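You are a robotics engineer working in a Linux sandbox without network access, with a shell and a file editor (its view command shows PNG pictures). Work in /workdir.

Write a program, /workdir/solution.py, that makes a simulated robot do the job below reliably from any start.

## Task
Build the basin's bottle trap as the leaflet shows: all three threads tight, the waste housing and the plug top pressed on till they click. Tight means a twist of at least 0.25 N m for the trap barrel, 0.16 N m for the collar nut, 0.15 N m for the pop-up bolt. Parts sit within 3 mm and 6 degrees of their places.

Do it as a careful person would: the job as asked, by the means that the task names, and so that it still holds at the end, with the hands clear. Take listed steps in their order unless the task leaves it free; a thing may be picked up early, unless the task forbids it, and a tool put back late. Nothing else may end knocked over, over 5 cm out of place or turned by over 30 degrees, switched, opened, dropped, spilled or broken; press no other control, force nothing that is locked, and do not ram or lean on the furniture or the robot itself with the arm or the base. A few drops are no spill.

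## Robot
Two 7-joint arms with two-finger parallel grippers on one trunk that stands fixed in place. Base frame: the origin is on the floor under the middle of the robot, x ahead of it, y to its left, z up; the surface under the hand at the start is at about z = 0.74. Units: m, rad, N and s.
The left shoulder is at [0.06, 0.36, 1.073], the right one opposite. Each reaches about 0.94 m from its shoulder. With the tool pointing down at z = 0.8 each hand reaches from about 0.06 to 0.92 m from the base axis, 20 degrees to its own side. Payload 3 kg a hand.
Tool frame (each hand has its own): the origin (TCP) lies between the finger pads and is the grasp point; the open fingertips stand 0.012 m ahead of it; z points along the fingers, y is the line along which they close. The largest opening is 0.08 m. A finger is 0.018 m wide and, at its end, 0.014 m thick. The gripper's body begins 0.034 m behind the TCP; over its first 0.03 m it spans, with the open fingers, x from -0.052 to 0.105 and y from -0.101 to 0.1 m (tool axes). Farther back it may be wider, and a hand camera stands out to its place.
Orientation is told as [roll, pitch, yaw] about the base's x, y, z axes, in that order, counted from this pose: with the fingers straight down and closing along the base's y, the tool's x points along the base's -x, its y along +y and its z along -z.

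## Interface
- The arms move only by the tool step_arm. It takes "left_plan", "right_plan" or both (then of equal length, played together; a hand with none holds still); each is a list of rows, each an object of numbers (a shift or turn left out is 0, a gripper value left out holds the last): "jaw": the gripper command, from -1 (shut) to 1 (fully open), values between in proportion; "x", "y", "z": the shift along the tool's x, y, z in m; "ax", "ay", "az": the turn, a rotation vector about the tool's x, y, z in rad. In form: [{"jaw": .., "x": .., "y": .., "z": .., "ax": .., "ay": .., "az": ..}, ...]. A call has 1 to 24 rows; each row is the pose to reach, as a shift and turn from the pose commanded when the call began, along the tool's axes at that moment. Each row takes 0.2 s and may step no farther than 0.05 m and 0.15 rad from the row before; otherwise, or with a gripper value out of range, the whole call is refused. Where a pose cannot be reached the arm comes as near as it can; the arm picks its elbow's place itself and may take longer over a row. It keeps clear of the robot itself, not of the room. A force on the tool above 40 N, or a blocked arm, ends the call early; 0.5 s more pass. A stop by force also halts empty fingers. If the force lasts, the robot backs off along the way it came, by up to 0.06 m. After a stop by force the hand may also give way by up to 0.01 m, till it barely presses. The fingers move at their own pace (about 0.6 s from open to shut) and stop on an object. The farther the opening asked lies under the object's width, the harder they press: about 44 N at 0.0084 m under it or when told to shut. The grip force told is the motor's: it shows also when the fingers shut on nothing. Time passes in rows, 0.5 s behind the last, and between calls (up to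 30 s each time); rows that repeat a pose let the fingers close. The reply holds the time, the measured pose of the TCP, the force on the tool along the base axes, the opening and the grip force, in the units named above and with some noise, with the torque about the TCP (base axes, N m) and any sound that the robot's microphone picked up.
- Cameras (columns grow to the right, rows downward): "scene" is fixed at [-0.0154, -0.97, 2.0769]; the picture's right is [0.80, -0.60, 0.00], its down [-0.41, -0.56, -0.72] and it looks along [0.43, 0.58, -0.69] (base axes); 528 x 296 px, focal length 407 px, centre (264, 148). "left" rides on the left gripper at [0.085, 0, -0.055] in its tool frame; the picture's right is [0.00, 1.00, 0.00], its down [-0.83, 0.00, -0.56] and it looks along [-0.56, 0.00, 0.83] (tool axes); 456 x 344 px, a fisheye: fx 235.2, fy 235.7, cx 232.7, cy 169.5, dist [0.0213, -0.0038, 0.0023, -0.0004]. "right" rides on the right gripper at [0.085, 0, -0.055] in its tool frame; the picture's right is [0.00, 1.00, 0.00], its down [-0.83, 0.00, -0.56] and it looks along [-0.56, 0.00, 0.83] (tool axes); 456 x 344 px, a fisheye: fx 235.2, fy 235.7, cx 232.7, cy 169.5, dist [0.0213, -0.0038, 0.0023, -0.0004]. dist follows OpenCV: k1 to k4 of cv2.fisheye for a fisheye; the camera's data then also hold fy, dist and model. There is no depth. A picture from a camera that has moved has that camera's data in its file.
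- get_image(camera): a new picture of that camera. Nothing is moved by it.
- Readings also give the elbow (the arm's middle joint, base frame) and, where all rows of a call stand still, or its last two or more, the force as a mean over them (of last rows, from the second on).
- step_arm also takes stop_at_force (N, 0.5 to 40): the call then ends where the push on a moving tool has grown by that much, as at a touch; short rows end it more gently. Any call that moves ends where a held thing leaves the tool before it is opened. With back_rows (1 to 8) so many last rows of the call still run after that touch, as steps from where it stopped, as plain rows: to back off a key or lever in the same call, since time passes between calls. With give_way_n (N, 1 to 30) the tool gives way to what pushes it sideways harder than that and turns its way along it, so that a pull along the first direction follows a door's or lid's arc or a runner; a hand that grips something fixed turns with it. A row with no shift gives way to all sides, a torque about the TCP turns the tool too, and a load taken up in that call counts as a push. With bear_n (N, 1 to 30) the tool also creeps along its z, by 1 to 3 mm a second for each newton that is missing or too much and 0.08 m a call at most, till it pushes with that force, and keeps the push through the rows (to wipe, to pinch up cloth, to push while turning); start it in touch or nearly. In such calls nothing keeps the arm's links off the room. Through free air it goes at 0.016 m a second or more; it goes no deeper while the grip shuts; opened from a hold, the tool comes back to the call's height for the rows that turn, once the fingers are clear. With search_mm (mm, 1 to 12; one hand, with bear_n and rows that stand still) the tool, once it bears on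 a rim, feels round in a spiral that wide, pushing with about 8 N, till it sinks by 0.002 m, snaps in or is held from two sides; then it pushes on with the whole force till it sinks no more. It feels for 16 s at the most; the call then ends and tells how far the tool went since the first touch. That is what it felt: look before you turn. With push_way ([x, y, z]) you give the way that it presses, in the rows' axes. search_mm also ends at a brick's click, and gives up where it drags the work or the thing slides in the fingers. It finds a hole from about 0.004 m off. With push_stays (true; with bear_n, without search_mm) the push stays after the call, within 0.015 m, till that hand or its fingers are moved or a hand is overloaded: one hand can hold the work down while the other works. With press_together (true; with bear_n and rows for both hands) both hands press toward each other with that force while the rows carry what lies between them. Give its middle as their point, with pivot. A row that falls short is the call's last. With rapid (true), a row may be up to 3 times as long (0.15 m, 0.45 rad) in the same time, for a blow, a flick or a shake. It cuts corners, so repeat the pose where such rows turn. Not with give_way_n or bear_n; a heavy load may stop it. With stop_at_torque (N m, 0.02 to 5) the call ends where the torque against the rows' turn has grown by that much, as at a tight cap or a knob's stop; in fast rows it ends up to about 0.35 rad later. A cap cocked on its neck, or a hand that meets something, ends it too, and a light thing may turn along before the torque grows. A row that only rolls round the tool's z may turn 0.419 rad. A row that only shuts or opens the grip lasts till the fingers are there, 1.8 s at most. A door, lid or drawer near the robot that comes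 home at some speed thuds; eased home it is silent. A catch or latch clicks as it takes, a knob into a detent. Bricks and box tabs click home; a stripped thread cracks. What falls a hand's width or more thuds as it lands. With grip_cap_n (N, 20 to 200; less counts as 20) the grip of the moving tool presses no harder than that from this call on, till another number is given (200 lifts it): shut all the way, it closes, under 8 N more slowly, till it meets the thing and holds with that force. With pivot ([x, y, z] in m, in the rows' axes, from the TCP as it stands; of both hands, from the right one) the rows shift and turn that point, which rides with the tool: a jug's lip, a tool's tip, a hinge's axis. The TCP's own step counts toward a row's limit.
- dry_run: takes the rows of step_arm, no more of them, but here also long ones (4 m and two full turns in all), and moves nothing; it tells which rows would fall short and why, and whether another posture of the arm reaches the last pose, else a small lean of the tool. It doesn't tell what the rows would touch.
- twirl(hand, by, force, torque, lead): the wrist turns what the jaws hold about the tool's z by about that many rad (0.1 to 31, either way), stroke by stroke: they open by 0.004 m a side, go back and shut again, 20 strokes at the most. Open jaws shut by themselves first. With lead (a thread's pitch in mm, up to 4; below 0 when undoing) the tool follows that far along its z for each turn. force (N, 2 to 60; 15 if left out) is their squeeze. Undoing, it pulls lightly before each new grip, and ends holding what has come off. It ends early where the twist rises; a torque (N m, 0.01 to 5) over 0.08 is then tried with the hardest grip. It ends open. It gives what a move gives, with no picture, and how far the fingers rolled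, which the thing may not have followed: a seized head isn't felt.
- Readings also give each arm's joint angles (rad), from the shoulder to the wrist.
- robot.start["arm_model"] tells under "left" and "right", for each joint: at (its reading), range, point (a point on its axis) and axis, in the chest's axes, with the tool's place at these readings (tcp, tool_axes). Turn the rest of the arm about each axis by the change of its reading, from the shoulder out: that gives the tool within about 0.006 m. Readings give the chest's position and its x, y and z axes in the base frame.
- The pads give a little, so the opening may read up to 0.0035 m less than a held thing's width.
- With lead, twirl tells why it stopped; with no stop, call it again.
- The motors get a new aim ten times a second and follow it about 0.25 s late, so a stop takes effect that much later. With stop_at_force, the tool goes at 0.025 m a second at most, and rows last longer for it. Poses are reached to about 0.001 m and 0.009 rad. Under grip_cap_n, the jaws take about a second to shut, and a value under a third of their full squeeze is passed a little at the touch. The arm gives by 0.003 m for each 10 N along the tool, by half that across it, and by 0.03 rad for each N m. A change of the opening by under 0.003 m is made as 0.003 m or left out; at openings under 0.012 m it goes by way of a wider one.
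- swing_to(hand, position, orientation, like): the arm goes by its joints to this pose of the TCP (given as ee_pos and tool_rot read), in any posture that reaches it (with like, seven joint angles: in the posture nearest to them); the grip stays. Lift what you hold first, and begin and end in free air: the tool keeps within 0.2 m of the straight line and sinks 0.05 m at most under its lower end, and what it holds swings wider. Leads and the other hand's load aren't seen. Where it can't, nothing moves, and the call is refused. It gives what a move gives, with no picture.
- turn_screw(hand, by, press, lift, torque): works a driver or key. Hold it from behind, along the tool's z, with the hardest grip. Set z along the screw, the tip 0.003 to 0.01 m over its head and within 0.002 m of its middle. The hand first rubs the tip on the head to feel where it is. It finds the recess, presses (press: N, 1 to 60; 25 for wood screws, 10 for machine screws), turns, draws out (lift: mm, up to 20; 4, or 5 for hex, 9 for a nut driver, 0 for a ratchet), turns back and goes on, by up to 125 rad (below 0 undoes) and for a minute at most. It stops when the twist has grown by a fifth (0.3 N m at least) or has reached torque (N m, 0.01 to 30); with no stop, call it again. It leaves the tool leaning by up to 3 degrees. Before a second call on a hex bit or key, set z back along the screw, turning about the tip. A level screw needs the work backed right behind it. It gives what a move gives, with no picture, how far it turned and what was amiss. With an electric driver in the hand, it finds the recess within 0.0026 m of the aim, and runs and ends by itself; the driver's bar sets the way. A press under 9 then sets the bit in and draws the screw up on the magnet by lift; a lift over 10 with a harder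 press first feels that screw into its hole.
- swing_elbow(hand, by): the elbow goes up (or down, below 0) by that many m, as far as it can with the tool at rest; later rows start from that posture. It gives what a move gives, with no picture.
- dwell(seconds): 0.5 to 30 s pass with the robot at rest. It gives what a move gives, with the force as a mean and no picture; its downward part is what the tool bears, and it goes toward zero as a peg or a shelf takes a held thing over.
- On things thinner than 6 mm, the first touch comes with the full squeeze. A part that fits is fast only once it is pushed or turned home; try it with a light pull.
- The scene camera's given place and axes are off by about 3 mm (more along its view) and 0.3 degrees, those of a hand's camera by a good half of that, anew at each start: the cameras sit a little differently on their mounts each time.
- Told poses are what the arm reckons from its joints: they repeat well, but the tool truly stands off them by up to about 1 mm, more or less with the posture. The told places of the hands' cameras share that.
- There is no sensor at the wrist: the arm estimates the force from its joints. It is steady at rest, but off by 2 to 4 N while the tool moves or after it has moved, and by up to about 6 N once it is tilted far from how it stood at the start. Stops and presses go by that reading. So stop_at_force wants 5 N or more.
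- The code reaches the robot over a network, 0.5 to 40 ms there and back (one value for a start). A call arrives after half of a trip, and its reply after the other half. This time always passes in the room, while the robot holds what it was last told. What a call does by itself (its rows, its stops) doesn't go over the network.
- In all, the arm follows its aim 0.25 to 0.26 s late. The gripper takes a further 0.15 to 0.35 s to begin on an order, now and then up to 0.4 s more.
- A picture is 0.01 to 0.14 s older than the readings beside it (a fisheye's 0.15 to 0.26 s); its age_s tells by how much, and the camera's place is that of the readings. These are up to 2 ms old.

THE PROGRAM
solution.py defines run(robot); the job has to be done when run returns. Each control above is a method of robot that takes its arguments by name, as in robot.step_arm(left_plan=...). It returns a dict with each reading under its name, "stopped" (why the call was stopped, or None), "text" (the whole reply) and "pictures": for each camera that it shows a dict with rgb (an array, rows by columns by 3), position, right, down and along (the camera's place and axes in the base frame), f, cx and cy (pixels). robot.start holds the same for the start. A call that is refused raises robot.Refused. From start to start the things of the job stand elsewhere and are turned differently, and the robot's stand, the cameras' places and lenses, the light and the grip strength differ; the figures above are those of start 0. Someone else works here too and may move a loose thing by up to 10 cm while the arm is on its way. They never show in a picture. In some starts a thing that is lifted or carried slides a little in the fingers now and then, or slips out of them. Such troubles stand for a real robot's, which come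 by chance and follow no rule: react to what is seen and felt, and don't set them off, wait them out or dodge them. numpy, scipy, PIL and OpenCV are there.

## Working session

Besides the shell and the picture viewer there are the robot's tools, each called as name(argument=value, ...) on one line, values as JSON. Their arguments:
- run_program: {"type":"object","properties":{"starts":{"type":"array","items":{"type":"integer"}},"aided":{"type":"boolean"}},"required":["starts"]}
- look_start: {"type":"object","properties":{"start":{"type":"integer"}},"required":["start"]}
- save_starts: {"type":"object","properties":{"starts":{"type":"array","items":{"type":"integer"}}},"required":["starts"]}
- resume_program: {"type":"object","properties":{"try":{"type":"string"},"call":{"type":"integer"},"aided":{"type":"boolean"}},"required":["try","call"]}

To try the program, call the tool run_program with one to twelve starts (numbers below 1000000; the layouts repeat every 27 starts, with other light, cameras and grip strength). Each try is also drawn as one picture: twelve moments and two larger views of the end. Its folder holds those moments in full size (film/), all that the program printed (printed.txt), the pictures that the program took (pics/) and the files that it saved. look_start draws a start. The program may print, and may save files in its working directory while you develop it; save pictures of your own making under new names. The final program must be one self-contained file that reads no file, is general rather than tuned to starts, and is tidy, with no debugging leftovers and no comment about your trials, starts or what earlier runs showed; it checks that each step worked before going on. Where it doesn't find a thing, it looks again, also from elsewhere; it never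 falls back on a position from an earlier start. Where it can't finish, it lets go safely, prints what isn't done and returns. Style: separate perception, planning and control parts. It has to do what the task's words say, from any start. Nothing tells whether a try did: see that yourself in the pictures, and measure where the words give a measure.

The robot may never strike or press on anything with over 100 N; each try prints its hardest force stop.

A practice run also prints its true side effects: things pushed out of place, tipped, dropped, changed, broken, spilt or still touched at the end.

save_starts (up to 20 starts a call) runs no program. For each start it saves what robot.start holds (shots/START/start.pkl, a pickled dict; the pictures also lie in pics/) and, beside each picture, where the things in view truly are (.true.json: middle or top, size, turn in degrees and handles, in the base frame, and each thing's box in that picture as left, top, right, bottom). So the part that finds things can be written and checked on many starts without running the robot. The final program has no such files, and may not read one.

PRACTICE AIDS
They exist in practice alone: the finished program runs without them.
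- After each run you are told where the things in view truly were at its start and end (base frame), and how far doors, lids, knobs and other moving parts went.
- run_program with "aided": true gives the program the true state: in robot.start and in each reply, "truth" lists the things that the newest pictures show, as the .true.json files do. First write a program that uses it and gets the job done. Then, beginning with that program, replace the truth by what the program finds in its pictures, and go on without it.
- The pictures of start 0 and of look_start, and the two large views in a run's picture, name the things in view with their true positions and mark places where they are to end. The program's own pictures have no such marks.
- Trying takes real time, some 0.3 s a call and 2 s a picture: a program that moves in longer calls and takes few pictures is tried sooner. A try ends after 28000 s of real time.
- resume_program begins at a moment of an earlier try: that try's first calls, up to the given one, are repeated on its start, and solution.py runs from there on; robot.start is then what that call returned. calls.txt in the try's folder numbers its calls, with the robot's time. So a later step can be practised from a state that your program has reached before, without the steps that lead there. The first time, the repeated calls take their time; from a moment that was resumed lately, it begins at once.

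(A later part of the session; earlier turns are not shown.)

```bash
cd /workdir && sed -n 330,690p src/60_job.py
```

```text
    def check_fastened(self, name, views=()):
        """Checks a part that is fast on the trap; if it stands off its place, the whole trap may lean."""
        if not self.scout.sees_on_trap(name, views):
            self.straighten(name)
            self.check_on_trap(name)
        self.handled = None

    def clear_ahead(self):
        """Moves away the parts that the growing trap would put out of the hands' reach."""
        world = self.world
        for name in world.loose():
            if list(STEPS).index(name) > list(STEPS).index("barrel") and world.aside(name) < 0.14:
                in_outlet_sweep = world.top(name) > BOARD_Z + 0.06 and world.aside(name) < 0.1
                if in_outlet_sweep or self.planner.will_be_blocked(world, name):
                    try:
                        self.attempt(partial(self.move_aside, name), f"moving the {name} aside", 4)
                    except Setback as setback:
                        print(f"Left for later: {setback}")
                        self.recover()

    def install(self, name):
        world = self.world
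        if name not in world.built:
            if name not in world.things:
                self.scout.relocate(name)
            for stray in world.loose():
                if stray != name and world.is_at_trap(world.things[stray]):
                    self.move_aside(stray)
            if not (world.is_put_on(name) or world.is_at_trap(world.things[name]) and self.scout.sees_on_trap(name)):
                self.bring(name)
            world.built.append(name)
        if name in THREADS:
            self.run_down(name)
            self.tighten(name)
        elif name in CLICKS:
            self.click_home(name)
        elif name in RINGS:
            self.seat_ring(name)

    # Carrying

    def with_room(self, plan, point, spare=()):
        """The plan for the world as it is; if there is none, a loose part near the point is first moved aside."""
        world, result = self.world, plan(self.world)
        neighbours = [name for name in world.loose() if name not in spare]
        for name in sorted(neighbours, key=lambda name: np.linalg.norm(world.middle(name) - point))[:3]:
            if result is None and plan(world.changed(**{name: None})) is not None:
                self.move_aside(name, spare)
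                result = plan(world)
        if result is None:
            raise Setback("no hand has room there")
        return result

    def bring(self, name):
        """Takes a part to the trap, by way of a free spot if no grasp serves both where it is and there.

        A ring that tips between the pads is put down again and taken a little deeper.
        """
        deeper = 0.0
        for _ in range(5):
            self.handled = name
            self.scout.inspect(name)
            if is_upside_down(name, self.world.things[name]):
                self.turn_over(name)
            carry = self.planner.to_trap(self.world, name)
            if carry is None or carry.cost > 7:
                self.move_aside(name)
                continue
            self.fetch(name, carry.hand, carry.grasp._replace(tool=carry.grasp.tool.shifted(-deeper * Z)))
            if name not in RINGS or between(self.hands.loads[carry.hand].grasp.tool.R[2], carry.grasp.tool.R[2]) < 0.16:
                return self.put_on(carry.hand, name, carry.targets)
            self.set_down(carry.hand)
            deeper = min(deeper + 0.0007, 0.0014)
        raise Setback(f"no hand can take the {name} to the trap")

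    def pick_up(self, name, spare=()):
        """Takes a part with a grasp that serves to put it on a free spot. Returns the plan for that."""
        self.handled = name
        self.scout.inspect(name)
        carry = self.with_room(partial(self.planner.to_free_spot, name=name), self.world.middle(name), (name, *spare))
        self.fetch(name, carry.hand, carry.grasp)
        return carry

    def move_aside(self, name, spare=()):
        carry = self.pick_up(name, spare)
        self.set_down(carry.hand, carry.targets)

    def turn_over(self, name):
        """Passes a part that rests upside down from hand to hand and puts it down upright."""
        giver = self.pick_up(name).hand
        handover = self.planner.handover(self.world, giver, name, self.hands.loads[giver].grasp)
        if handover is None:
            raise Setback(f"the hands cannot pass the {name} between them")
        self.hands.pass_over(giver, *handover)
        self.set_down(other(giver))
        self.handled = name

    def fetch(self, name, hand, grasp):
        """Hovers over a part, checks where it is, takes it and checks that the hand has it."""
        rig, hands, views = self.rig, self.hands, []
        self.handled, tool = name, self.world.things[name] @ grasp.tool
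        hovers = [tool.backed(HOVER + 0.05), tool.backed(HOVER).shifted(0.05 * Z)]
        costs = self.planner.costs(self.world, hand, [[hover] for hover in hovers], grasp.opening)
        with hands.trying(hand, tool):
            for hover in ([hovers[costs.argmin()]] if np.isfinite(costs.min()) else []) + [tool.backed(HOVER)]:
                hands.travel(hand, hover, grasp.opening, [name])
                views.append(rig.look(hand))
                self.scout.confirm(name, views)
        hands.take(hand, name, grasp)
        rested = hands.loads[hand].rested
        if self.scout.check_load(rig.look(hand)) < 0.22 and self.world.is_at_trap(rested):
            rig.feel(hand, rested @ grasp.tool)
            hands.let_go(hand, release_opening(grasp))
            raise Setback(f"the hand has taken something other than the {name}")

    def best_target(self, hand, targets):
        name, grasp, _ = self.hands.loads[hand]
        costs = self.planner.put_costs(self.world, hand, name, grasp, targets, 0.003) if targets else np.array([np.inf])
        if not np.isfinite(costs.min()):
            raise Setback(f"the {name} cannot be put there as it is held")
        return targets[np.argmin(costs + [0.15 * self.rig.pose(hand).gap(t @ grasp.tool)[1] for t in targets])]

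    def raise_load(self, hand):
        """Lifts a load clear of the trap if it is there."""
        tool, part = self.rig.pose(hand), self.hands.load_pose(hand)
        if self.world.is_at_trap(part):
            self.rig.move(hand, tool.shifted(max(self.world.trap_top() + OVER_TRAP - part.t[2], 0) * Z), 0.01)

    def set_down(self, hand, planned=()):
        """Puts a hand's load on a free spot of the board."""
        rig, hands, world = self.rig, self.hands, self.world
        name, grasp, rested = hands.loads[hand]
        target = self.best_target(hand, self.planner.spots_for(world, hand, name, grasp, rested, planned))
        hands.travel(hand, (target @ grasp.tool).shifted(0.03 * Z))
        rig.feel(hand, (target @ grasp.tool).shifted(-0.006 * Z), 0.003)
        world.lay(name, dropped(name, hands.load_pose(hand), world))
        hands.let_go(hand, release_opening(grasp))
        score, pose = refit(name, world.things[name], [rig.look(hand)], world)
        if score < DOUBTFUL:
            raise Setback(f"the {name} did not stay where it was put")
        world.lay(name, pose)
        self.handled = None

    def put_on(self, hand, name, targets):
        """Holds a part over the trap, looks at both from two sides, lowers it and lets go."""
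        rig, hands, world, step = self.rig, self.hands, self.world, STEPS[name]
        target = self.best_target(hand, targets)
        over = target.at_height(world.trap_top() + OVER_TRAP)
        grasp = hands.loads[hand].grasp
        sides = [pose @ grasp.tool for pose in spun(over, (0.8, -0.8, 0.45, -0.45))]
        costs = self.planner.costs(world, hand, [[side] for side in sides], grasp.width)
        costs += [0.2 * rig.pose(hand).gap(side)[1] + (k > 1) for k, side in enumerate(sides)]
        views = []
        for hover in ([sides[costs.argmin()]] if costs.min() < 3 else []) + [over @ grasp.tool]:
            hands.travel(hand, hover, near=world.built)
            views.append(rig.look(hand))
        self.scout.check_slide(views[-1])
        grasp = hands.loads[hand].grasp
        self.scout.aim_at(step.taker, views, [(name, view.tool @ grasp.tool.inverse()) for view in views])
        height = stop_height(name, grasp.tool.inverse())
        target = Pose(world.place_for(name, height).t, target.R)
        longer = self.gauge_bolt(hand, target) if name == "bolt" else 0.0
        tool = (target @ grasp.tool).shifted(longer * Z)
        if not (name == "washer" and hands.hook_over(hand, tool, target)):
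            hands.lower(hand, tool, max(step.entry - height, 0.002), step.slack)
        world.things[name] = target
        hands.let_go(hand, release_opening(grasp))
        self.check_on_trap(name, [rig.look(hand)])

    def gauge_bolt(self, hand, target):
        """Sets the held bolt's tip on the flange's rim. Returns how much lower than was thought it hangs."""
        rig, grasp = self.rig, self.hands.loads[hand].grasp
        over, rim = rig.pose(hand), BOARD_Z + STEPS["flange"].seat + SHAPES["flange"].height
        tool = target.at_height(rim) @ grasp.tool
        longer = self.hands.sink(hand, tool.shifted(0.0225 * tool.R[:, 1] * (1, 1, 0)), 0.008, 0.007)
        rig.move(hand, rig.pose(hand).at_height(over.t[2]), 0.01)
        rig.move(hand, tool.at_height(over.t[2]), 0.01)
        return longer if abs(longer) < 0.006 else 0.0

    def check_on_trap(self, name, views=()):
        if not self.scout.sees_on_trap(name, views):
            raise Setback(f"the {name} does not sit right on the trap")
        self.handled = None

    # Pressing

    def press_on(self, name, force, tried):
        """Presses on a part with the fingertips, across the ways that were tried."""
        rig, hands, world = self.rig, self.hands, self.world
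        options = self.planner.press_poses(world, name, tried)
        if not options:
            raise Setback(f"no hand can press on the {name}")
        _, hand, tool = min(options, key=lambda o: o[0] + rig.pose(o[1]).gap(o[2]) @ np.array([2.0, 0.2]))
        self.handled, before = name, world.things[name].t
        hands.travel(hand, tool.shifted(HOVER * Z), PRESS_OPENINGS[name], world.built)
        self.scout.aim_at(name, [rig.look(hand)])
        tried.append(tool.shifted(world.things[name].t - before))
        if hands.press(hand, tried[-1], force, name in CLICKS):
            self.fastened.add(name)
        self.check_on_trap(name, [rig.look(hand)])

    def seat_ring(self, name):
        tried = []
        while self.world.proud(name) > 0.0018 or self.world.things[name].tilt > 0.07:
            if len(tried) == 4:
                raise Setback(f"the {name} does not go down to its seat")
            self.press_on(name, 8 + 4 * len(tried), tried)

    def click_home(self, name):
        tried = []
        while name not in self.fastened:
            if len(tried) == 2:
                raise Setback(f"the {name} does not click")
            self.press_on(name, 34 + 3 * len(tried), tried)

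    # Screwing

    def hover_for(self, name, sweep, alone=True):
        """Brings a hand over a part on the trap, ready to turn it. Returns as much of the sweep as it reaches."""
        self.handled, hands = name, self.hands
        hover = hands.stroke_start(name, sweep).shifted(HOVER * Z)
        hands.travel(sweep.hand, hover, HOLDS[name][0] + 0.012, self.world.built, alone)
        self.scout.aim_at(name, [self.rig.look(sweep.hand)])
        tool, axis = hands.stroke_start(name, sweep), self.world.things[name].t
        with hands.trying(sweep.hand, tool):
            for angle in np.arange(sweep.angle, 0.3, -0.4):
                if self.rig.reaches(sweep.hand, [tool.turned(-a * Z, axis) for a in np.linspace(0, angle + 0.15, 16)]):
                    return sweep._replace(angle=angle)
            raise Setback(f"the {sweep.hand} hand cannot turn the {name}")

    def reach_round(self, name):
        """Brings the hand that suits best down round a part on the trap. Returns its sweep."""
        sweeps = [sweep for sweep in (self.planner.sweep(self.world, hand, name) for hand in HANDS) if sweep]
        if not sweeps:
            raise Setback(f"no hand can turn the {name}")
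        sweep = self.hover_for(name, min(sweeps, key=lambda s: s.cost + 0.5 * (not self.hands.at_work[s.hand])))
        self.hands.come_round(name, sweep)
        return sweep

    def turn_part(self, name, angle):
        """Turns a threaded part clockwise, then looks how high it stands and where the outlet points."""
        rig, world, sweep = self.rig, self.world, self.reach_round(name)
        self.hands.wind(name, sweep, angle)
        self.hands.rise_from(name, sweep.hand)
        top = world.things["barrel"].t + 0.09 * Z
        views = self.scout.look_at(top, 0.18, 3, [rig.look(sweep.hand)], pitches=(0, 18))
        if name != "barrel":
            self.scout.track_outlet(views)
        self.check_on_trap(name, views)
        if world.proud(name) < STEPS[name].rest - STEPS[name].seat - 0.003:
            self.fastened.add(name)

    def run_down(self, name):
        """Turns a part down its thread till it stands on its seat."""
        for _ in range(3):
            if self.world.proud(name) < 0.0017:
                return
            self.turn_part(name, 2 * np.pi * (self.world.proud(name) / THREADS[name].pitch + 0.3))
        raise Setback(f"the {name} does not go down its thread")

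    def tighten(self, name):
        """Turns the outlet to where it suits, holds the trap with one hand and twists the part with the other."""
        world, planner, thread = self.world, self.planner, THREADS[name]
        for _ in range(3):
            angle = self.with_room(lambda world: planner.outlet_turn(world, name), world.board.t)
            if angle == 0:
                break
            self.turn_part(name, angle)
        counter = self.with_room(lambda world: planner.counter(world, name), world.board.t)
        side = upright(world.things[thread.counter]) @ counter.grasp.tool
        self.hands.travel(counter.hand, side.backed(SIDE_HOVER).shifted(counter.lift * Z), counter.grasp.opening,
                          world.built)
        sweep = self.hover_for(name, counter.sweep, alone=False)
        self.hands.come_round(name, sweep)
        try:
            self.lift_trap(name, sweep.hand, counter.lift)
            self.hold_trap(name, counter)
            twist = self.hands.twist(name, sweep)
        finally:
            self.release_trap(name, sweep.hand, counter)
        if twist < TWIST_MARGIN * thread.twist:
            raise Setback(f"the {name} took a twist of only {twist:.2f} N m")
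        print(f"The {name} is tight with a twist of {twist:.2f} N m")
        self.fastened.add(name)
        self.check_fastened(name, [self.rig.look(sweep.hand)])

    def straighten(self, name):
        """Sets the trap upright by its topmost part if it has stuck leaning in the holder."""
        rig, world, foot = self.rig, self.world, self.world.board.t
        world.change_trap(lambda pose: upright(pose).shifted((foot - pose.t) * (1, 1, 0)))
        lean = fit_lean(self.scout.look_at_trap(name, 3), world)
        if np.linalg.norm(lean) < 0.03:
            return
        standing = dict(world.things)
        world.change_trap(lambda pose: pose.turned(lean, foot))
        try:
            hand = self.reach_round(name).hand
            rig.grip(hand, HOLDS[name][0])
            rig.feel(hand, rig.pose(hand).shifted(standing[name].t - world.things[name].t), 0.003, 2 * TOUCH)
            rig.push(hand, 0.006)
            rig.push(hand, -0.006)
            self.hands.rise_from(name, hand)
        finally:
            world.things.update(standing)

    def lift_trap(self, name, hand, lift):
        """Lifts the trap out of the holder by this part, where the other hand has to hold the base."""
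        if lift:
            self.rig.grip(hand, HOLDS[name][0])
            self.world.change_trap(lambda pose: pose.shifted(lift * Z))
            self.rig.move(hand, self.rig.pose(hand).shifted(lift * Z), 0.012)

    def hold_trap(self, name, counter):
        """Grips the trap from the side."""
        world, held = self.world, THREADS[name].counter
        self.scout.aim_at(held, [self.rig.look(counter.hand)])
        tool = upright(world.things[held]) @ counter.grasp.tool
        self.hands.close_in(counter.hand, tool, counter.grasp)

    def release_trap(self, name, hand, counter):
        """Takes the side hand away, sets the trap back into the holder if it was lifted, and lets go of it."""
        rig, hands, world = self.rig, self.hands, self.world
        if rig.pose(counter.hand).axis[2] > -0.5:
            hands.let_go(counter.hand, counter.grasp.opening, SIDE_HOVER)
        lift = world.things["base"].t[2] - BOARD_Z
        if lift > 0.02:
            world.change_trap(lambda pose: pose.shifted(-lift * Z))
            if rig.holds(hand, HOLDS[name][0]):
                rig.grip(hand, HOLDS[name][0])
                hands.lower(hand, rig.pose(hand).shifted(-lift * Z), STEPS["base"].entry, STEPS["base"].slack)
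        hands.rise_from(name, hand)

    def finish(self):
        """Frees the hands, takes them off the board and tells what is left undone."""
        for _ in range(3):
            try:
                self.free_hands()
                self.hands.park_both()
                break
            except Setback as setback:
                print(f"While clearing the hands: {setback}")
        left = [name for name in STEPS if name not in self.done]
        print(f"Not done: {', '.join(left)}" if left else "The trap is built")


def run(robot):
    job = Job(robot)
    try:
        job.build()
    except Exception as trouble:
        print(f"Stopping: {trouble}")
    job.finish()
```

```bash
cd /workdir && sed -n 1,420p src/40_planning.py
```

```text
# ======================================================================
# Planning
# ======================================================================

DOWN = np.diag([-1.0, 1.0, -1.0])
HOVER, SIDE_HOVER, OVER_TRAP, OVERSHOOT = 0.05, 0.075, 0.022, 0.004
# The wrist lies so far behind the TCP, and can be at most so far from the shoulder.
WRIST, ARM_LENGTH = 0.207, 0.815
CAMERA = Pose([0.085, 0, -0.055], axes_from([-0.56, 0, 0.83], Y))
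BODY_BOXES = [(-0.019, 0.019, -0.101, 0.101, -0.06, -0.034), (-0.03, 0.03, -0.101, 0.101, -0.1, -0.06),
              (-0.052, -0.028, -0.016, 0.016, -0.075, -0.04), (0.03, 0.08, -0.01, 0.01, -0.095, -0.068),
              (0.078, 0.105, -0.013, 0.013, -0.08, -0.048)]
FINGER_BOXES = [(-0.009, 0.009, 0.0, 0.014, -0.007, 0.012), (-0.009, 0.009, 0.001, 0.02, -0.02, -0.007),
                (-0.009, 0.009, 0.003, 0.028, -0.034, -0.02)]

# How a hand holds a part: the tool's pose in the part's frame, the width held and the opening on the way in.
Grasp = namedtuple("Grasp", "tool width opening cost")
Carry = namedtuple("Carry", "cost hand grasp targets")
# A clockwise sweep of a hand round an upright part; first is the tool's pose at its start, from the part's foot.
Sweep = namedtuple("Sweep", "cost hand first angle")
# How one hand holds the trap, lifted so far, while the other twists a part on it.
Counter = namedtuple("Counter", "cost hand grasp lift sweep")


def box_skin(boxes, spacing):
    points = []
    for box in boxes:
        ticks = [np.linspace(a, b, int(np.ceil((b - a) / spacing)) + 1) for a, b in np.reshape(box, (3, 2))]
        grid = np.stack(np.meshgrid(*ticks, indexing="ij"), axis=-1)
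        outer = np.ones(grid.shape[:3], bool)
        outer[1:-1, 1:-1, 1:-1] = False
        points.append(grid[outer])
    return np.concatenate(points)


BODY_SKIN, FINGER_SKIN = box_skin(BODY_BOXES, 0.011), box_skin(FINGER_BOXES, 0.005)


def hand_probes(opening, load=None):
    """Balls that cover a hand, its wrist and its load: their centres in the tool frame and their radii."""
    finger = FINGER_SKIN + opening / 2 * Y
    wrist = np.outer(np.arange(-0.125, -0.25, -0.025), Z)
    groups = [(finger, 0.001), (finger * (1, -1, 1), 0.001), (BODY_SKIN, 0.004), (wrist, 0.05)]
    groups += [] if load is None else [(load, 0.0)]
    return np.concatenate([g for g, _ in groups]), np.concatenate([np.full(len(g), radius) for g, radius in groups])


def hand_distance(points, tool, opening):
    """The distance of points from a hand."""
    p = tool.local(points)
    p[..., 1] = np.abs(p[..., 1])
    fingers = np.array(FINGER_BOXES) + opening / 2 * np.array([0, 0, 1, 1, 0, 0])
    nearest = np.hypot(np.maximum(np.hypot(p[..., 0], p[..., 1]) - 0.05, 0), np.maximum(p[..., 2] + 0.1, 0))
    for box in np.r_[BODY_BOXES, fingers]:
        nearest = np.minimum(nearest, np.linalg.norm(p - np.clip(p, box[::2], box[1::2]), axis=-1))
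    return nearest


def pointing(spin, pitch=0.0):
    """Tool axes with the fingers down and the camera toward the spin's heading, then pitched toward the camera."""
    return turn((spin + np.pi) * Z) @ DOWN @ turn(pitch * Y)


def lean_and_spin(R):
    """Tool axes as the lean of the fingers from straight down, a rotation vector, and the spin before it."""
    lean = unit(np.cross(-Z, R[:, 2])) * between(-Z, R[:, 2])
    return lean, azimuth(turn(-lean) @ R[:, 0])


def blend(a, b, share, laps=0):
    """A tool pose on the way from a to b; the spin takes the short way and so many whole laps more."""
    (lean_a, spin_a), (lean_b, spin_b) = lean_and_spin(a.R), lean_and_spin(b.R)
    spin = spin_a + share * (wrap(spin_b - spin_a) + 2 * np.pi * laps)
    return Pose(a.t + share * (b.t - a.t), turn(lean_a + share * (lean_b - lean_a)) @ pointing(spin))


def leg_between(a, b, laps=0):
    """Tool poses close together from just after a up to b; none if the two are the same."""
    angle = sum(blend(a, b, s, laps).gap(blend(a, b, s + 0.125, laps))[1] for s in np.arange(0, 1, 0.125))
    count = int(np.ceil(max(a.gap(b)[0] / 0.015, angle / 0.12) - 0.02))
    return [blend(a, b, (i + 1) / count, laps) for i in range(count)]


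def within_reach(tool, shoulder):
    """The tool's pose, with its wrist leaning toward the shoulder as far as the arm needs."""
    arm = tool.backed(WRIST).t - shoulder
    return tool.turned(max(np.linalg.norm(arm) + 0.025 - ARM_LENGTH, 0) / WRIST * unit(np.cross(arm, Z)), tool.t)


def detours(start, goal, shoulder):
    """Yields the corners of ways between two tool poses, the more direct ones first.

    A way may draw a leaning hand back, rise, and bend toward the shoulder.
    """
    yield [start, goal]
    higher = max(start.t[2], goal.t[2])
    leaning = [pose.axis[2] > -0.75 for pose in (start, goal)]
    levels = np.arange(higher, max(higher, 1.02) + 0.09, 0.02)
    for pull, back, level in product((0.0, 0.07, 0.16), (0.0, 0.05, 0.1) if any(leaning) else (0.0,), levels):
        halves = []
        for end, leans in zip((start, goal), leaning):
            drawn = end.backed(back * leans)
            raised = drawn.at_height(max(level, drawn.t[2]))
            pulled = raised.shifted(pull * unit((shoulder - raised.t) * (1, 1, 0)))
            halves.append([end, drawn, within_reach(raised, shoulder), within_reach(pulled, shoulder)])
        yield halves[0] + halves[1][::-1]


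class Kinematics:
    """An arm's joints, from the model that the robot tells."""

    def __init__(self, model, chest):
        self.home = np.array(model["at"])
        self.low, self.high = np.array(model["range"]).T
        self.points, self.axes = chest(np.array(model["point"])), unit(np.array(model["axis"]) @ chest.R.T)
        self.tool = chest @ Pose(model["tcp"], Rotation.from_matrix(np.array(model["tool_axes"]).T).as_matrix())
        self.shoulder = self.points[0]

    def chain(self, joints):
        """For rows of joint angles: the tool's place and axes, and each joint's place and axis."""
        R, t = np.tile(np.eye(3), (len(joints), 1, 1)), np.zeros((len(joints), 3))
        places, axes = [], []
        for point, axis, angle in zip(self.points, self.axes, (joints - self.home).T):
            places.append(R @ point + t), axes.append(R @ axis)
            R = R @ Rotation.from_rotvec(np.outer(angle, axis)).as_matrix()
            t = places[-1] - R @ point
        return R @ self.tool.t + t, R @ self.tool.R, np.stack(places, axis=1), np.stack(axes, axis=1)

    def solve(self, tools):
        """For tool poses: the strain on the arm (infinite if out of reach), its joints' places and its angles."""
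        goal_t, goal_R = np.array([p.t for p in tools]), np.array([p.R for p in tools])
        joints = np.tile(self.home, (len(tools), 1))
        spins = np.array([lean_and_spin(R)[1] for R in goal_R]) - lean_and_spin(self.tool.R)[1]
        joints[:, 6] += wrap(spins) * np.sign(self.axes[6, 2])
        low, high = np.r_[self.low[:3], 0.55, self.low[4:6], -99], np.r_[self.high[:6], 99]
        for _ in range(36):
            t, R, places, axes = self.chain(joints)
            error = np.c_[goal_t - t, 0.3 * Rotation.from_matrix(goal_R @ R.transpose(0, 2, 1)).as_rotvec()]
            J = np.concatenate([np.cross(axes, t[:, None] - places), 0.3 * axes], axis=2)
            step = (J @ np.linalg.solve(J.transpose(0, 2, 1) @ J + 2e-4 * np.eye(6), error[..., None]))[..., 0]
            joints = np.clip(joints + step / np.maximum(np.abs(step).max(axis=1, keepdims=True) / 0.25, 1), low, high)
        middle = (self.low[6] + self.high[6]) / 2
        joints[:, 6] = middle + wrap(joints[:, 6] - middle)
        room = np.minimum(joints - self.low, self.high - joints)
        room[:, 3] = np.minimum(room[:, 3], joints[:, 3] - 0.6)
        strain = (np.maximum(1 - room / 0.5, 0) ** 2).sum(axis=1) * 4 + 0.3 * joints[:, 2] ** 2
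        strain[(np.linalg.norm(error, axis=1) > 0.001) | (room.min(axis=1) < 0.1)] = np.inf
        return strain, places, joints


def grasp_at(centre, spin, pitch, width, gap, short=0.0, cost=0.0):
    """A grasp with the pads' middle at the centre, or so much short of it."""
    tool = Pose(centre, pointing(spin, pitch)).backed(PAD_CENTRE + short)
    return Grasp(tool, width, min(width + 2 * gap, 0.08), cost)


def top_grasp(name, spin, pitch, gap=0.006, short=0.0):
    """A grasp at the height at which a part can be held as it is put into the trap."""
    width, lowest = HOLDS[name]
    centre = (lowest + PAD_HALF * (abs(np.cos(pitch)) + abs(np.sin(pitch))) - short * np.cos(pitch)) * Z
    cost = 1.2 * abs(pitch) + 150 * short + (0.006 - gap) * 200 + (pitch < -0.6)
    return grasp_at(centre, spin, pitch, width, gap, short, cost)


def upright_grasps(name, pitches, shorts=(0.0,)):
    """Grasps from all round a part, with the hand pitched by each of these degrees. Rings are taken by their wall."""
    if name not in RINGS:
        return [top_grasp(name, *choice) for choice in product(SPINS, np.radians(pitches), (0.006, 0.0032), shorts)]
    grasps, offset = [], SHAPES[name].radius - HOLDS[name][0] / 2
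    for spin, pitch, side in product(SPINS, np.radians(pitches), (-1, 1)):
        grasp = top_grasp(name, spin, pitch, 0.0052)
        deeper = min(PAD_HALF * abs(np.sin(pitch)), HOLDS[name][1] - 0.0015)
        shift = side * offset * grasp.tool.R[:, 1] - deeper * Z
        grasps.append(grasp._replace(tool=grasp.tool.shifted(shift), cost=7 * abs(pitch)))
    return grasps


def placing_grasps(name):
    """The grasps with which a part may be put on upright."""
    if name in RINGS:
        return upright_grasps(name, (0, -5, 5, -10, 10, -15, 15, -21, 21))
    grasps = upright_grasps(name, (0, -8, 8, -16, 16, -26, 26, 38))
    if name not in ("flange", "plug"):
        grasps += upright_grasps(name, (52, 65, 78, 90), (0, 0.0035, 0.0065))
    return grasps


def shifting_grasps(name, pose):
    """Other grasps for a part that rests in this pose; they only serve to take it to where there is room."""
    shape, grasps = SHAPES[name], []
    if is_upside_down(name, pose):
        return inverted_grasps(name)
    if pose.tilt < 0.7:
        grasps = upright_grasps(name, (-22, 22, -32, 32, -42, 42, -52, 52))
        higher = {"housing": 0.01, "tube": 0.01, "nut": 0.004}.get(name)
        return grasps + [g._replace(tool=g.tool.shifted(higher * Z), cost=g.cost + 0.5) for g in grasps if higher]
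    if name == "barrel":
        for spin, pitch in product((np.pi / 2, -np.pi / 2), np.radians([90, 75, 105, -90, -75, -105])):
            grasps.append(grasp_at(0.005 * Z, spin, pitch, 0.058, 0.005, cost=3.0))
        for spin, pitch in product(SPINS, np.radians([90, 70, -90, -70])):
            grasp = grasp_at(0.052 * Z, spin, pitch, 0.033, 0.005, cost=2.5)
            grasps.append(grasp._replace(tool=shape.lathes[1].frame @ grasp.tool))
        return grasps + upright_grasps(name, (65, 90, -65, -90), (0, 0.0035))
    if name == "bolt":
        across = Pose(shape.middle, axes_from(-X, Z) @ turn(np.pi * X))
        for spin, pitch in product((np.pi / 2, -np.pi / 2), np.radians([0, -15, 15, -30, 30, -45, 45])):
            lowest = -0.009 + PAD_HALF * (abs(np.cos(pitch)) + abs(np.sin(pitch)))
            grasp = grasp_at(lowest * Z, spin, pitch, shape.height, 0.005, cost=2.0)
            grasps.append(grasp._replace(tool=across @ grasp.tool))
    places = [(shape.height * share, 2 * shape.radius, 0.0) for share in (0.35, 0.5, 0.65)]
    if name == "bolt":
        places += [(0.013, 0.022, 1.5), (0.047, 0.022, 1.5), (0.0, 0.008, 3.0), (0.06, 0.008, 3.0)]
        places += [(-0.0025, 0.008, 4.0), (0.0625, 0.008, 4.0)]
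    spins = np.radians([roll + side for roll in (0, 12, -12, 24, -24) for side in (0, 180)])
    pitches = np.radians([side * pitch for pitch in (90, 77, 103, 64, 116, 51, 129) for side in (-1, 1)])
    for (height, width, cost), spin, pitch, short in product(places, spins, pitches, (0, 0.004, 0.0075)):
        grasps.append(grasp_at(height * Z, spin, pitch, width, 0.0045 - short / 5, short, cost + 200 * short))
    return grasps


def hanging_grasps(name, pose):
    """Grasps by the high side of a ring that hangs askew on a rim, with the fingertips just over that rim."""
    shape, width, uphill, grasps = SHAPES[name], HOLDS[name][0], axes_from(pose.axis, Z)[:, 0], []
    wall = pose(shape.middle) + (shape.radius - width / 2) * uphill
    for side, pitch in product((-np.pi / 2, np.pi / 2), np.radians([0, -8, 8, -16, 16])):
        height = BOARD_Z + STEPS[name].entry + 0.0015 + PAD_HALF * (np.cos(pitch) + abs(np.sin(pitch)))
        grasp = grasp_at([*wall[:2], height], azimuth(uphill) + side, pitch, width, 0.0052, cost=7 * abs(pitch))
        grasps.append(grasp._replace(tool=pose.inverse() @ grasp.tool))
    return grasps


def inverted_grasps(name):
    """Grasps from above for a part that rests upside down."""
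    (width, lowest), grasps = HOLDS_UPSIDE_DOWN[name], []
    for spin, pitch in product(SPINS, np.radians([0, -10, 10, -22, 22])):
        height = lowest + PAD_HALF * (np.cos(pitch) + abs(np.sin(pitch)))
        grasp = grasp_at(height * Z, spin, pitch, width, 0.006, cost=5 * abs(pitch))
        grasps.append(grasp._replace(tool=end_for_end(name, Pose()) @ grasp.tool))
    return grasps


def counter_grasps(name):
    """Grasps from the side, with the camera up, by which the other hand holds a part against a twist."""
    if name == "barrel":
        return [grasp_at(OUTLET_HEIGHT * Z + 0.055 * X, np.pi, pitch, 0.032, 0.008) for pitch in np.radians([80, 86])]
    height, pitch = (0.022, 83) if name == "base" else (0.026, 93)
    return [grasp_at(height * Z, 0.0, np.radians(pitch), 0.056, 0.009, 0.003)]


def longest_run(flags):
    """The indices of the longest run of true flags round a circle."""
    n, best = len(flags), []
    for first in range(n):
        length = next((k for k in range(n) if not flags[(first + k) % n]), n)
        if length > len(best):
            best = [(first + k) % n for k in range(length)]
    return best


class Planner:
    """Chooses hand poses that an arm reaches and that keep clear of the things in the world."""

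    def __init__(self, start):
        chest = Pose(start["chest position"], np.array(start["chest axes"], float).T)
        self.arms = {hand: Kinematics(start["arm_model"][hand], chest) for hand in HANDS}
        self.shunned = []

    def setbacks(self, hand, way):
        """How often the hand has had a setback at or near a pose of this way."""
        return sum(any((np.array(tool.gap(pose)) < (0.02, 0.3)).all() for pose in way)
                   for each, tool in self.shunned if each == hand)

    @staticmethod
    def room(world, points, radii, near=(), other_hand=None):
        """For rows of balls: their least distance from the floor and the things named near, and from all else."""
        tight = (points[..., 2] - radii - world.floor(points, 0.001)).min(axis=1)
        wide = np.full(len(points), 0.05)
        low, high = points.min(axis=(0, 1)), points.max(axis=(0, 1))
        for name, pose in world.things.items():
            shape, middle = SHAPES[name], world.middle(name)
            if np.linalg.norm(middle - np.clip(middle, low, high)) < shape.bound + 0.09:
                ray = points - middle
                rows, cols = np.nonzero(np.einsum("...i,...i", ray, ray) < (shape.bound + 0.025 + radii) ** 2)
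                distance = shape.distance(pose.local(points[rows, cols])) - radii[cols]
                np.minimum.at(tight if name in near else wide, rows, distance + 0.0008 * (name in near))
        if other_hand:
            wide = np.minimum(wide, (hand_distance(points, *other_hand) - radii).min(axis=1) - 0.002)
        return tight, wide

    @staticmethod
    def easel_depth(world, points, radii):
        """How far rows of balls reach into the space behind the board in which the leaflet's easel may stand."""
        if world.board is None:
            return np.zeros(len(points))
        x, y, z = np.moveaxis(world.board.local(points), 2, 0)
        depth = np.minimum.reduce([x - 0.14 - 0.3 * z, y + 0.35, 0.14 - y, 0.275 - z]) + radii
        return np.maximum(depth.max(axis=1), 0)

    def hand_room(self, world, tools, opening, near=(), other_hand=None, load=None):
        """The room round a hand at each pose, as in room, and its depth in the easel's space."""
        centres, radii = hand_probes(opening, load)
        results = []
        for first in range(0, len(tools), 100):
            points = np.array([tool(centres) for tool in tools[first:first + 100]])
            results.append((*self.room(world, points, radii, near, other_hand), self.easel_depth(world, points, radii)))
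        return [np.concatenate(column) for column in zip(*results)]

    def arm_costs(self, world, hand, tools):
        """The strain on an arm at each tool pose; infinite where it doesn't reach or its forearm has no room."""
        strain, places, _ = self.arms[hand].solve(tools)
        shares = np.linspace(0, 0.5, 6)[:, None]
        forearm = places[:, 4, None] * (1 - shares) + places[:, 3, None] * shares
        points = np.concatenate([forearm, (places[:, 4, None] + places[:, 6, None]) / 2], axis=1)
        radii = np.full(points.shape[1], 0.068)
        room = np.minimum(*self.room(world, points, radii))
        return np.where(room < 0, np.inf, strain + 100 * self.easel_depth(world, points, radii))

    def costs(self, world, hand, ways, opening, near=(), other_hand=None, slack=0.0):
        """The cost of each way, a list of tool poses of which the first and the last have to be in reach."""
        cost, alive = np.zeros(len(ways)), np.arange(len(ways))
        shoulder = self.arms[hand].shoulder
        cost[[np.linalg.norm(way[0].backed(WRIST).t - shoulder) > ARM_LENGTH for way in ways]] = np.inf
        for k in range(len(ways[0]) if ways else 0):
            alive = np.flatnonzero(np.isfinite(cost))
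            if len(alive):
                tight, wide, easel = self.hand_room(world, [ways[i][k] for i in alive], opening, near, other_hand)
                here = 3 * np.maximum(1 - wide / 0.014, 0) ** 2 + 80 * easel - 500 * np.minimum(tight, 0)
                here[(np.minimum(tight, wide) < -slack) | (easel > 0.075)] = np.inf
                cost[alive] = np.maximum(cost[alive], here)
        for k in {0, len(ways[0]) - 1} if ways else ():
            alive = np.flatnonzero(np.isfinite(cost))
            if len(alive):
                cost[alive] += self.arm_costs(world, hand, [ways[i][k] for i in alive]) / 2
        return cost + [4 * self.setbacks(hand, way) for way in ways]

    def pick_costs(self, world, hand, name, grasps):
        """The cost of going in to each grasp and of lifting the part with it."""
        pose, cost = world.things[name], np.full(len(grasps), np.inf)
        tools = [pose @ grasp.tool for grasp in grasps]
        for opening in {grasp.opening for grasp in grasps}:
            chosen = [i for i, g in enumerate(grasps) if g.opening == opening and tools[i].axis[2] < -0.55]
            ways = [[tools[i], tools[i].shifted(0.03 * Z), *map(tools[i].backed, (0.005, 0.011, 0.02, HOVER))]
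                    for i in chosen]
            near = [name, *world.built] if name in world.built else [name]
            cost[chosen] = self.costs(world.changed(**{name: None}), hand, ways, opening, near)
            own = [i for i in chosen if np.isfinite(cost[i])]
            if own:
                alone = world.changed(**dict.fromkeys(set(world.things) - {name}))
                cost[own] += np.where(self.hand_room(alone, [tools[i] for i in own], opening, near)[0] < 0, np.inf, 0)
        return cost + [grasp.cost + 0.6 * between(tool.axis, -Z) for grasp, tool in zip(grasps, tools)]

    def put_costs(self, world, hand, name, grasp, targets, slack=0.0):
        """The cost of coming down to each of the part's target poses, letting go and drawing back."""
        tools = [target @ grasp.tool for target in targets]
        rise = max(STEPS[name].entry + BOARD_Z - targets[0].t[2], 0) if world.is_at_trap(targets[0]) else 0
        ways = [[tool, tool.backed(0.025), tool.backed(HOVER), tool.shifted((rise + 0.04) * Z)] for tool in tools]
        return self.costs(world.changed(**{name: None}), hand, ways, release_opening(grasp), world.built, slack=slack)

    def carry(self, world, name, grasps, targets):
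        """The cheapest way for one hand to take a part to one of the targets; None if there is none."""
        best = None
        for hand in HANDS if targets else ():
            picks, kinds = self.pick_costs(world, hand, name, grasps), {}
            for i in np.argsort(picks):
                if not np.isfinite(picks[i]) or len(kinds) >= 10 or (best and picks[i] > best.cost):
                    break
                grasp = grasps[i]
                kind = (round(grasp.tool.R[2, 0], 2), round(grasp.tool.R[2, 1], 2), round(grasp.tool.t[2], 3),
                        np.sign(np.round(grasp.tool.t @ grasp.tool.R[:, 1], 3)))
                if kind in kinds:
                    continue
                kinds[kind] = puts = self.put_costs(world, hand, name, grasp, targets)
                if np.isfinite(puts.min()) and (best is None or picks[i] + puts.min() < best.cost):
                    best = Carry(picks[i] + puts.min(), hand, grasp, targets)
        return best

    def free_spots(self, world, name, count=4):
        """Places on the board with room round them, in easy reach and away from the trap; the best first."""
        local = lattice([0.015 * X, 0.015 * Y], (6, 21))
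        spots = world.board(local)
        room = np.minimum.reduce([
            *(np.linalg.norm((spots[:, None] - pose(SHAPES[thing].skin[::9]))[..., :2], axis=2).min(axis=1)
              for thing, pose in world.others(name)),
            *(np.linalg.norm(np.maximum(np.abs(local[:, :2] - at) - RAILS_HALF, 0), axis=1) + 0.01 for at in RAILS),
            np.linalg.norm(local[:, :2] - DISC, axis=1) - 0.005,
            (BOARD_HALF - np.abs(local[:, :2])).min(axis=1) + 0.02])
        reach = np.min([np.linalg.norm((spots - arm.shoulder)[:, :2], axis=1) for arm in self.arms.values()], axis=0)
        merit = (np.minimum(room, SHAPES[name].bound + 0.03) - 0.5 * np.maximum(reach - 0.72, 0)
                 - np.maximum(0.14 - np.linalg.norm(local, axis=1), 0) - 0.03 * np.linalg.norm(local, axis=1))
        if name in world.things:
            merit -= np.maximum(0.06 - np.linalg.norm((spots - world.middle(name))[:, :2], axis=1), 0)
        merit[room < SHAPES[name].radius + 0.012] = -np.inf
        chosen = []
        while len(chosen) < count and np.isfinite(merit.max()):
            chosen.append(spots[merit.argmax()])
            merit[np.linalg.norm(spots - chosen[-1], axis=1) < 0.07] = -np.inf
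        return chosen

    def resting_targets(self, world, name, R):
        """Poses with the attitude R, spun about the vertical, in which a part rests on a free spot of the board."""
        shape, rest = SHAPES[name], world.changed(**{name: None})
        middle = R @ shape.middle
        foot = Pose([-middle[0], -middle[1], -(shape.skin @ R[2]).min()], R)
        targets = [foot.turned(spin * Z, 0 * Z).shifted(spot)
                   for spot in self.free_spots(world, name) for spin in SPINS]
        if not targets:
            return []
        points = np.array([target(shape.skin[::3]) for target in targets])
        tight, wide = self.room(rest, points, np.zeros(points.shape[1]))
        on_board = (np.abs(world.board.local(points)[..., :2]) < BOARD_HALF).all(axis=(1, 2))
        return [target for target, ok in zip(targets, (tight > -0.001) & (wide > 0.012) & on_board) if ok]

    def spots_for(self, world, hand, name, grasp, rested, planned):
        """Targets for putting a held part down: as planned, else as it rested or as it hangs, or a little higher."""
        attitudes = nearest_rest(name, rested), DOWN @ grasp.tool.R.T
        spares = ([target.shifted(lift * Z) for target in self.resting_targets(world, name, R)]
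                  for lift, R in product((0.0, 0.004, 0.01, 0.02), attitudes))
        for targets in chain([planned], spares):
```

```bash
cd /workdir && grep -n "^def \|^class \|^[A-Z_, ]* = " src/30_perception.py && awk '/^def refit/,/^def either_way/' src/30_perception.py && awk '/^def is_possible/,/^def [a-z]*_zzz/' src/30_perception.py | head -60
```

```text
7:SURE, DOUBTFUL = 0.56, 0.36
9:SEEN_ON_TRAP = {"tube": 0.5, "washer": 0.42, "nut": 0.44, "housing": 0.45, "flange": 0.58, "plug": 0.48}
10:TINTED = ("green", "blue", "red", "brass")
11:STILL = np.zeros((1, 3))
14:FREE = (0.004, 0.004, 0.004, 0.15, 0.15, 0.15)
15:GROUNDED = (0.004, 0.004, 0.0002, 0.05, 0.05, 0.15)
16:FLAT = (0.004, 0.004, 0.0002, 0.002, 0.002, 0.15)
17:ON_TRAP = (0.002, 0.002, 0.002, 0.015, 0.015, 0.1)
18:AT_HEIGHT = (0.002, 0.002, 0.0003, 0.01, 0.01, 0.1)
21:class View:
24:    BINS = 12
149:class Contour:
171:def fit(things, views, spreads, others=(), reaches=(4, 3, 2, 1.5, 1.5), calibrate=False):
216:def colour_share(name, pose, views, shifts=STILL, others=()):
231:def edge_score(name, pose, views, shifts=STILL, turns=STILL, others=(), spacing=3.0):
244:def colour_factor(share):
248:def lattice(steps, counts):
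254:def sharpen(name, pose, views, others, shift, twist):
266:def likeliest(name, poses, shifts, views, others=()):
273:def settle(name, guess, views, others, spread=FREE, known=False):
287:def refit(name, guess, views, world):
305:def either_way(name, pose, views, world):
320:def fit_held(name, guess, views):
327:def fit_slid(name, guess, views):
343:def fit_on_trap(name, views, world):
365:def fit_lean(views, world):
373:def thread_ripple(pose, view):
390:def best_views(views, point, count):
396:def resting_poses(name, tilt):
402:            R = turn(yaw * Z) @ turn(np.radians(tilt) * Y) @ turn(roll * Z)
407:def nearest_rest(name, pose):
417:def dropped(name, pose, world):
419:    R = nearest_rest(name, pose)
424:def is_possible(name, pose, world):
434:def patches(name, rest, views, world, low, high):
457:def guesses_in(name, rests, patch):
472:def search(name, views, world, low, high, tilts=None, refuted=lambda pose: False):
499:def find_board(views, low, high):
513:def calibrate(views, world):
def refit(name, guess, views, world):
    """Fits a loose part near where it was last seen, and sets it on its floor if the pictures allow that."""
    shape, others = SHAPES[name], world.others(name)
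    starts = (guess, sharpen(name, guess, views, others, 0.002, 0.06))
    score, pose = max((settle(name, start, views, others, known=True) for start in starts), key=itemgetter(0))
    middle, level = pose(shape.middle), nearest_rest(name, pose)
    sight = sum(unit(middle - view.camera.t) for view in views)
    choices = [(level, FLAT)] * int(pose.gap(Pose(R=level))[1] < 0.2) + [(pose.R, GROUNDED)]
    for R, spread in choices:
        rest = Pose(middle - R @ shape.middle, R)
        lift = world.depth_in_floor(name, rest)
        if -0.006 < lift < 0.012:
            found = settle(name, rest.shifted(lift * sight / min(sight[2], -0.5)), views, others, spread, known=True)
            if found[0] > np.interp(lift, (0.001, 0.0025, 0.007), (0.9, 0.75, 0.6)) * score:
                return found
    return score, pose


def either_way(name, pose, views, world):
def is_possible(name, pose, world):
    """Whether a thing could rest so: on the floor, and not within another."""
    skin = pose(SHAPES[name].skin)
    above, near = skin[:, 2] - world.floor(skin, -0.004), skin[:, 2] - world.floor(skin, 0.004)
    if above.min() < -0.006 or near.min() > 0.012:
        return False
    return all((SHAPES[other].distance(place.local(skin)) < -0.001).mean() < 0.03
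               for other, place in world.others(name))


def patches(name, rest, views, world, low, high):
    """Splits the bounds into patches: a centre, its views and the shifts from it at which the colour fits.

    Patches with much of the thing's colour on the board come first.
    """
    counts = np.ceil((high - low) / 0.11).astype(int)
    size, found = (high - low) / counts, []
    step = 0.003 if SHAPES[name].round and abs(rest.axis[2]) > 0.99 else 0.005
    grid = lattice([step * X, step * Y], (size / 2 / step + 1).astype(int))
    for index in np.ndindex(*counts):
        centre = np.r_[low + (np.array(index) + 0.5) * size, BOARD_Z]
        near = best_views(views, centre, 3)
        if near:
            shifts = grid + (world.floor(centre + grid) - BOARD_Z)[:, None] * Z
            share = colour_share(name, rest.shifted(centre), near, shifts) * (world.credit(centre + shifts) > 0)
            for other, _ in world.others(name):
                share *= np.linalg.norm((centre + shifts - world.middle(other))[:, :2], axis=1) > 0.022
            if share.max() > 0.22:
                hope = (share ** 4 * np.where(shifts[:, 2] < -0.004, 0.02, 1)).sum()
                found.append((hope, centre, near, shifts[share > 0.22]))
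    return [patch[1:] for patch in sorted(found, key=lambda patch: -patch[0])]


def guesses_in(name, rests, patch):
    """The likeliest poses in a patch, with their scores."""
    centre, near, shifts = patch
    found = []
    for rest in rests:
        pose = rest.shifted(centre)
        score = edge_score(name, pose, near, shifts, spacing=5.0)[0]
        score = score * colour_factor(colour_share(name, pose, near, shifts))
        for _ in range(2):
            best = score.argmax()
            found.append((score[best], pose.shifted(shifts[best])))
            score = score * (np.linalg.norm(shifts - shifts[best], axis=1) > 0.015)
    return sorted(found, key=lambda guess: -guess[0])[:4]


def search(name, views, world, low, high, tilts=None, refuted=lambda pose: False):
    """Looks for a thing that rests with its middle within the bounds. Returns the best score and pose."""
    best, others = (0.0, None), world.others(name)
    for tilt in tilts or RESTS[name]:
        rests = list(resting_poses(name, tilt))
        todo, guesses = patches(name, rests[0], views, world, low, high), []
        while todo:
            count = len(todo) if len(rests) == 1 else 1 if best[0] == 0 and len(todo) > 12 else 3
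            guesses += [guess for patch in todo[:count] for guess in guesses_in(name, rests, patch)]
            todo, guesses = todo[count:], sorted(guesses, key=lambda guess: -guess[0])
            for _ in range(6 if len(rests) == 1 or not todo else 2):
                if not guesses or guesses[0][0] < max(0.07, 0.25 * best[0]):
```

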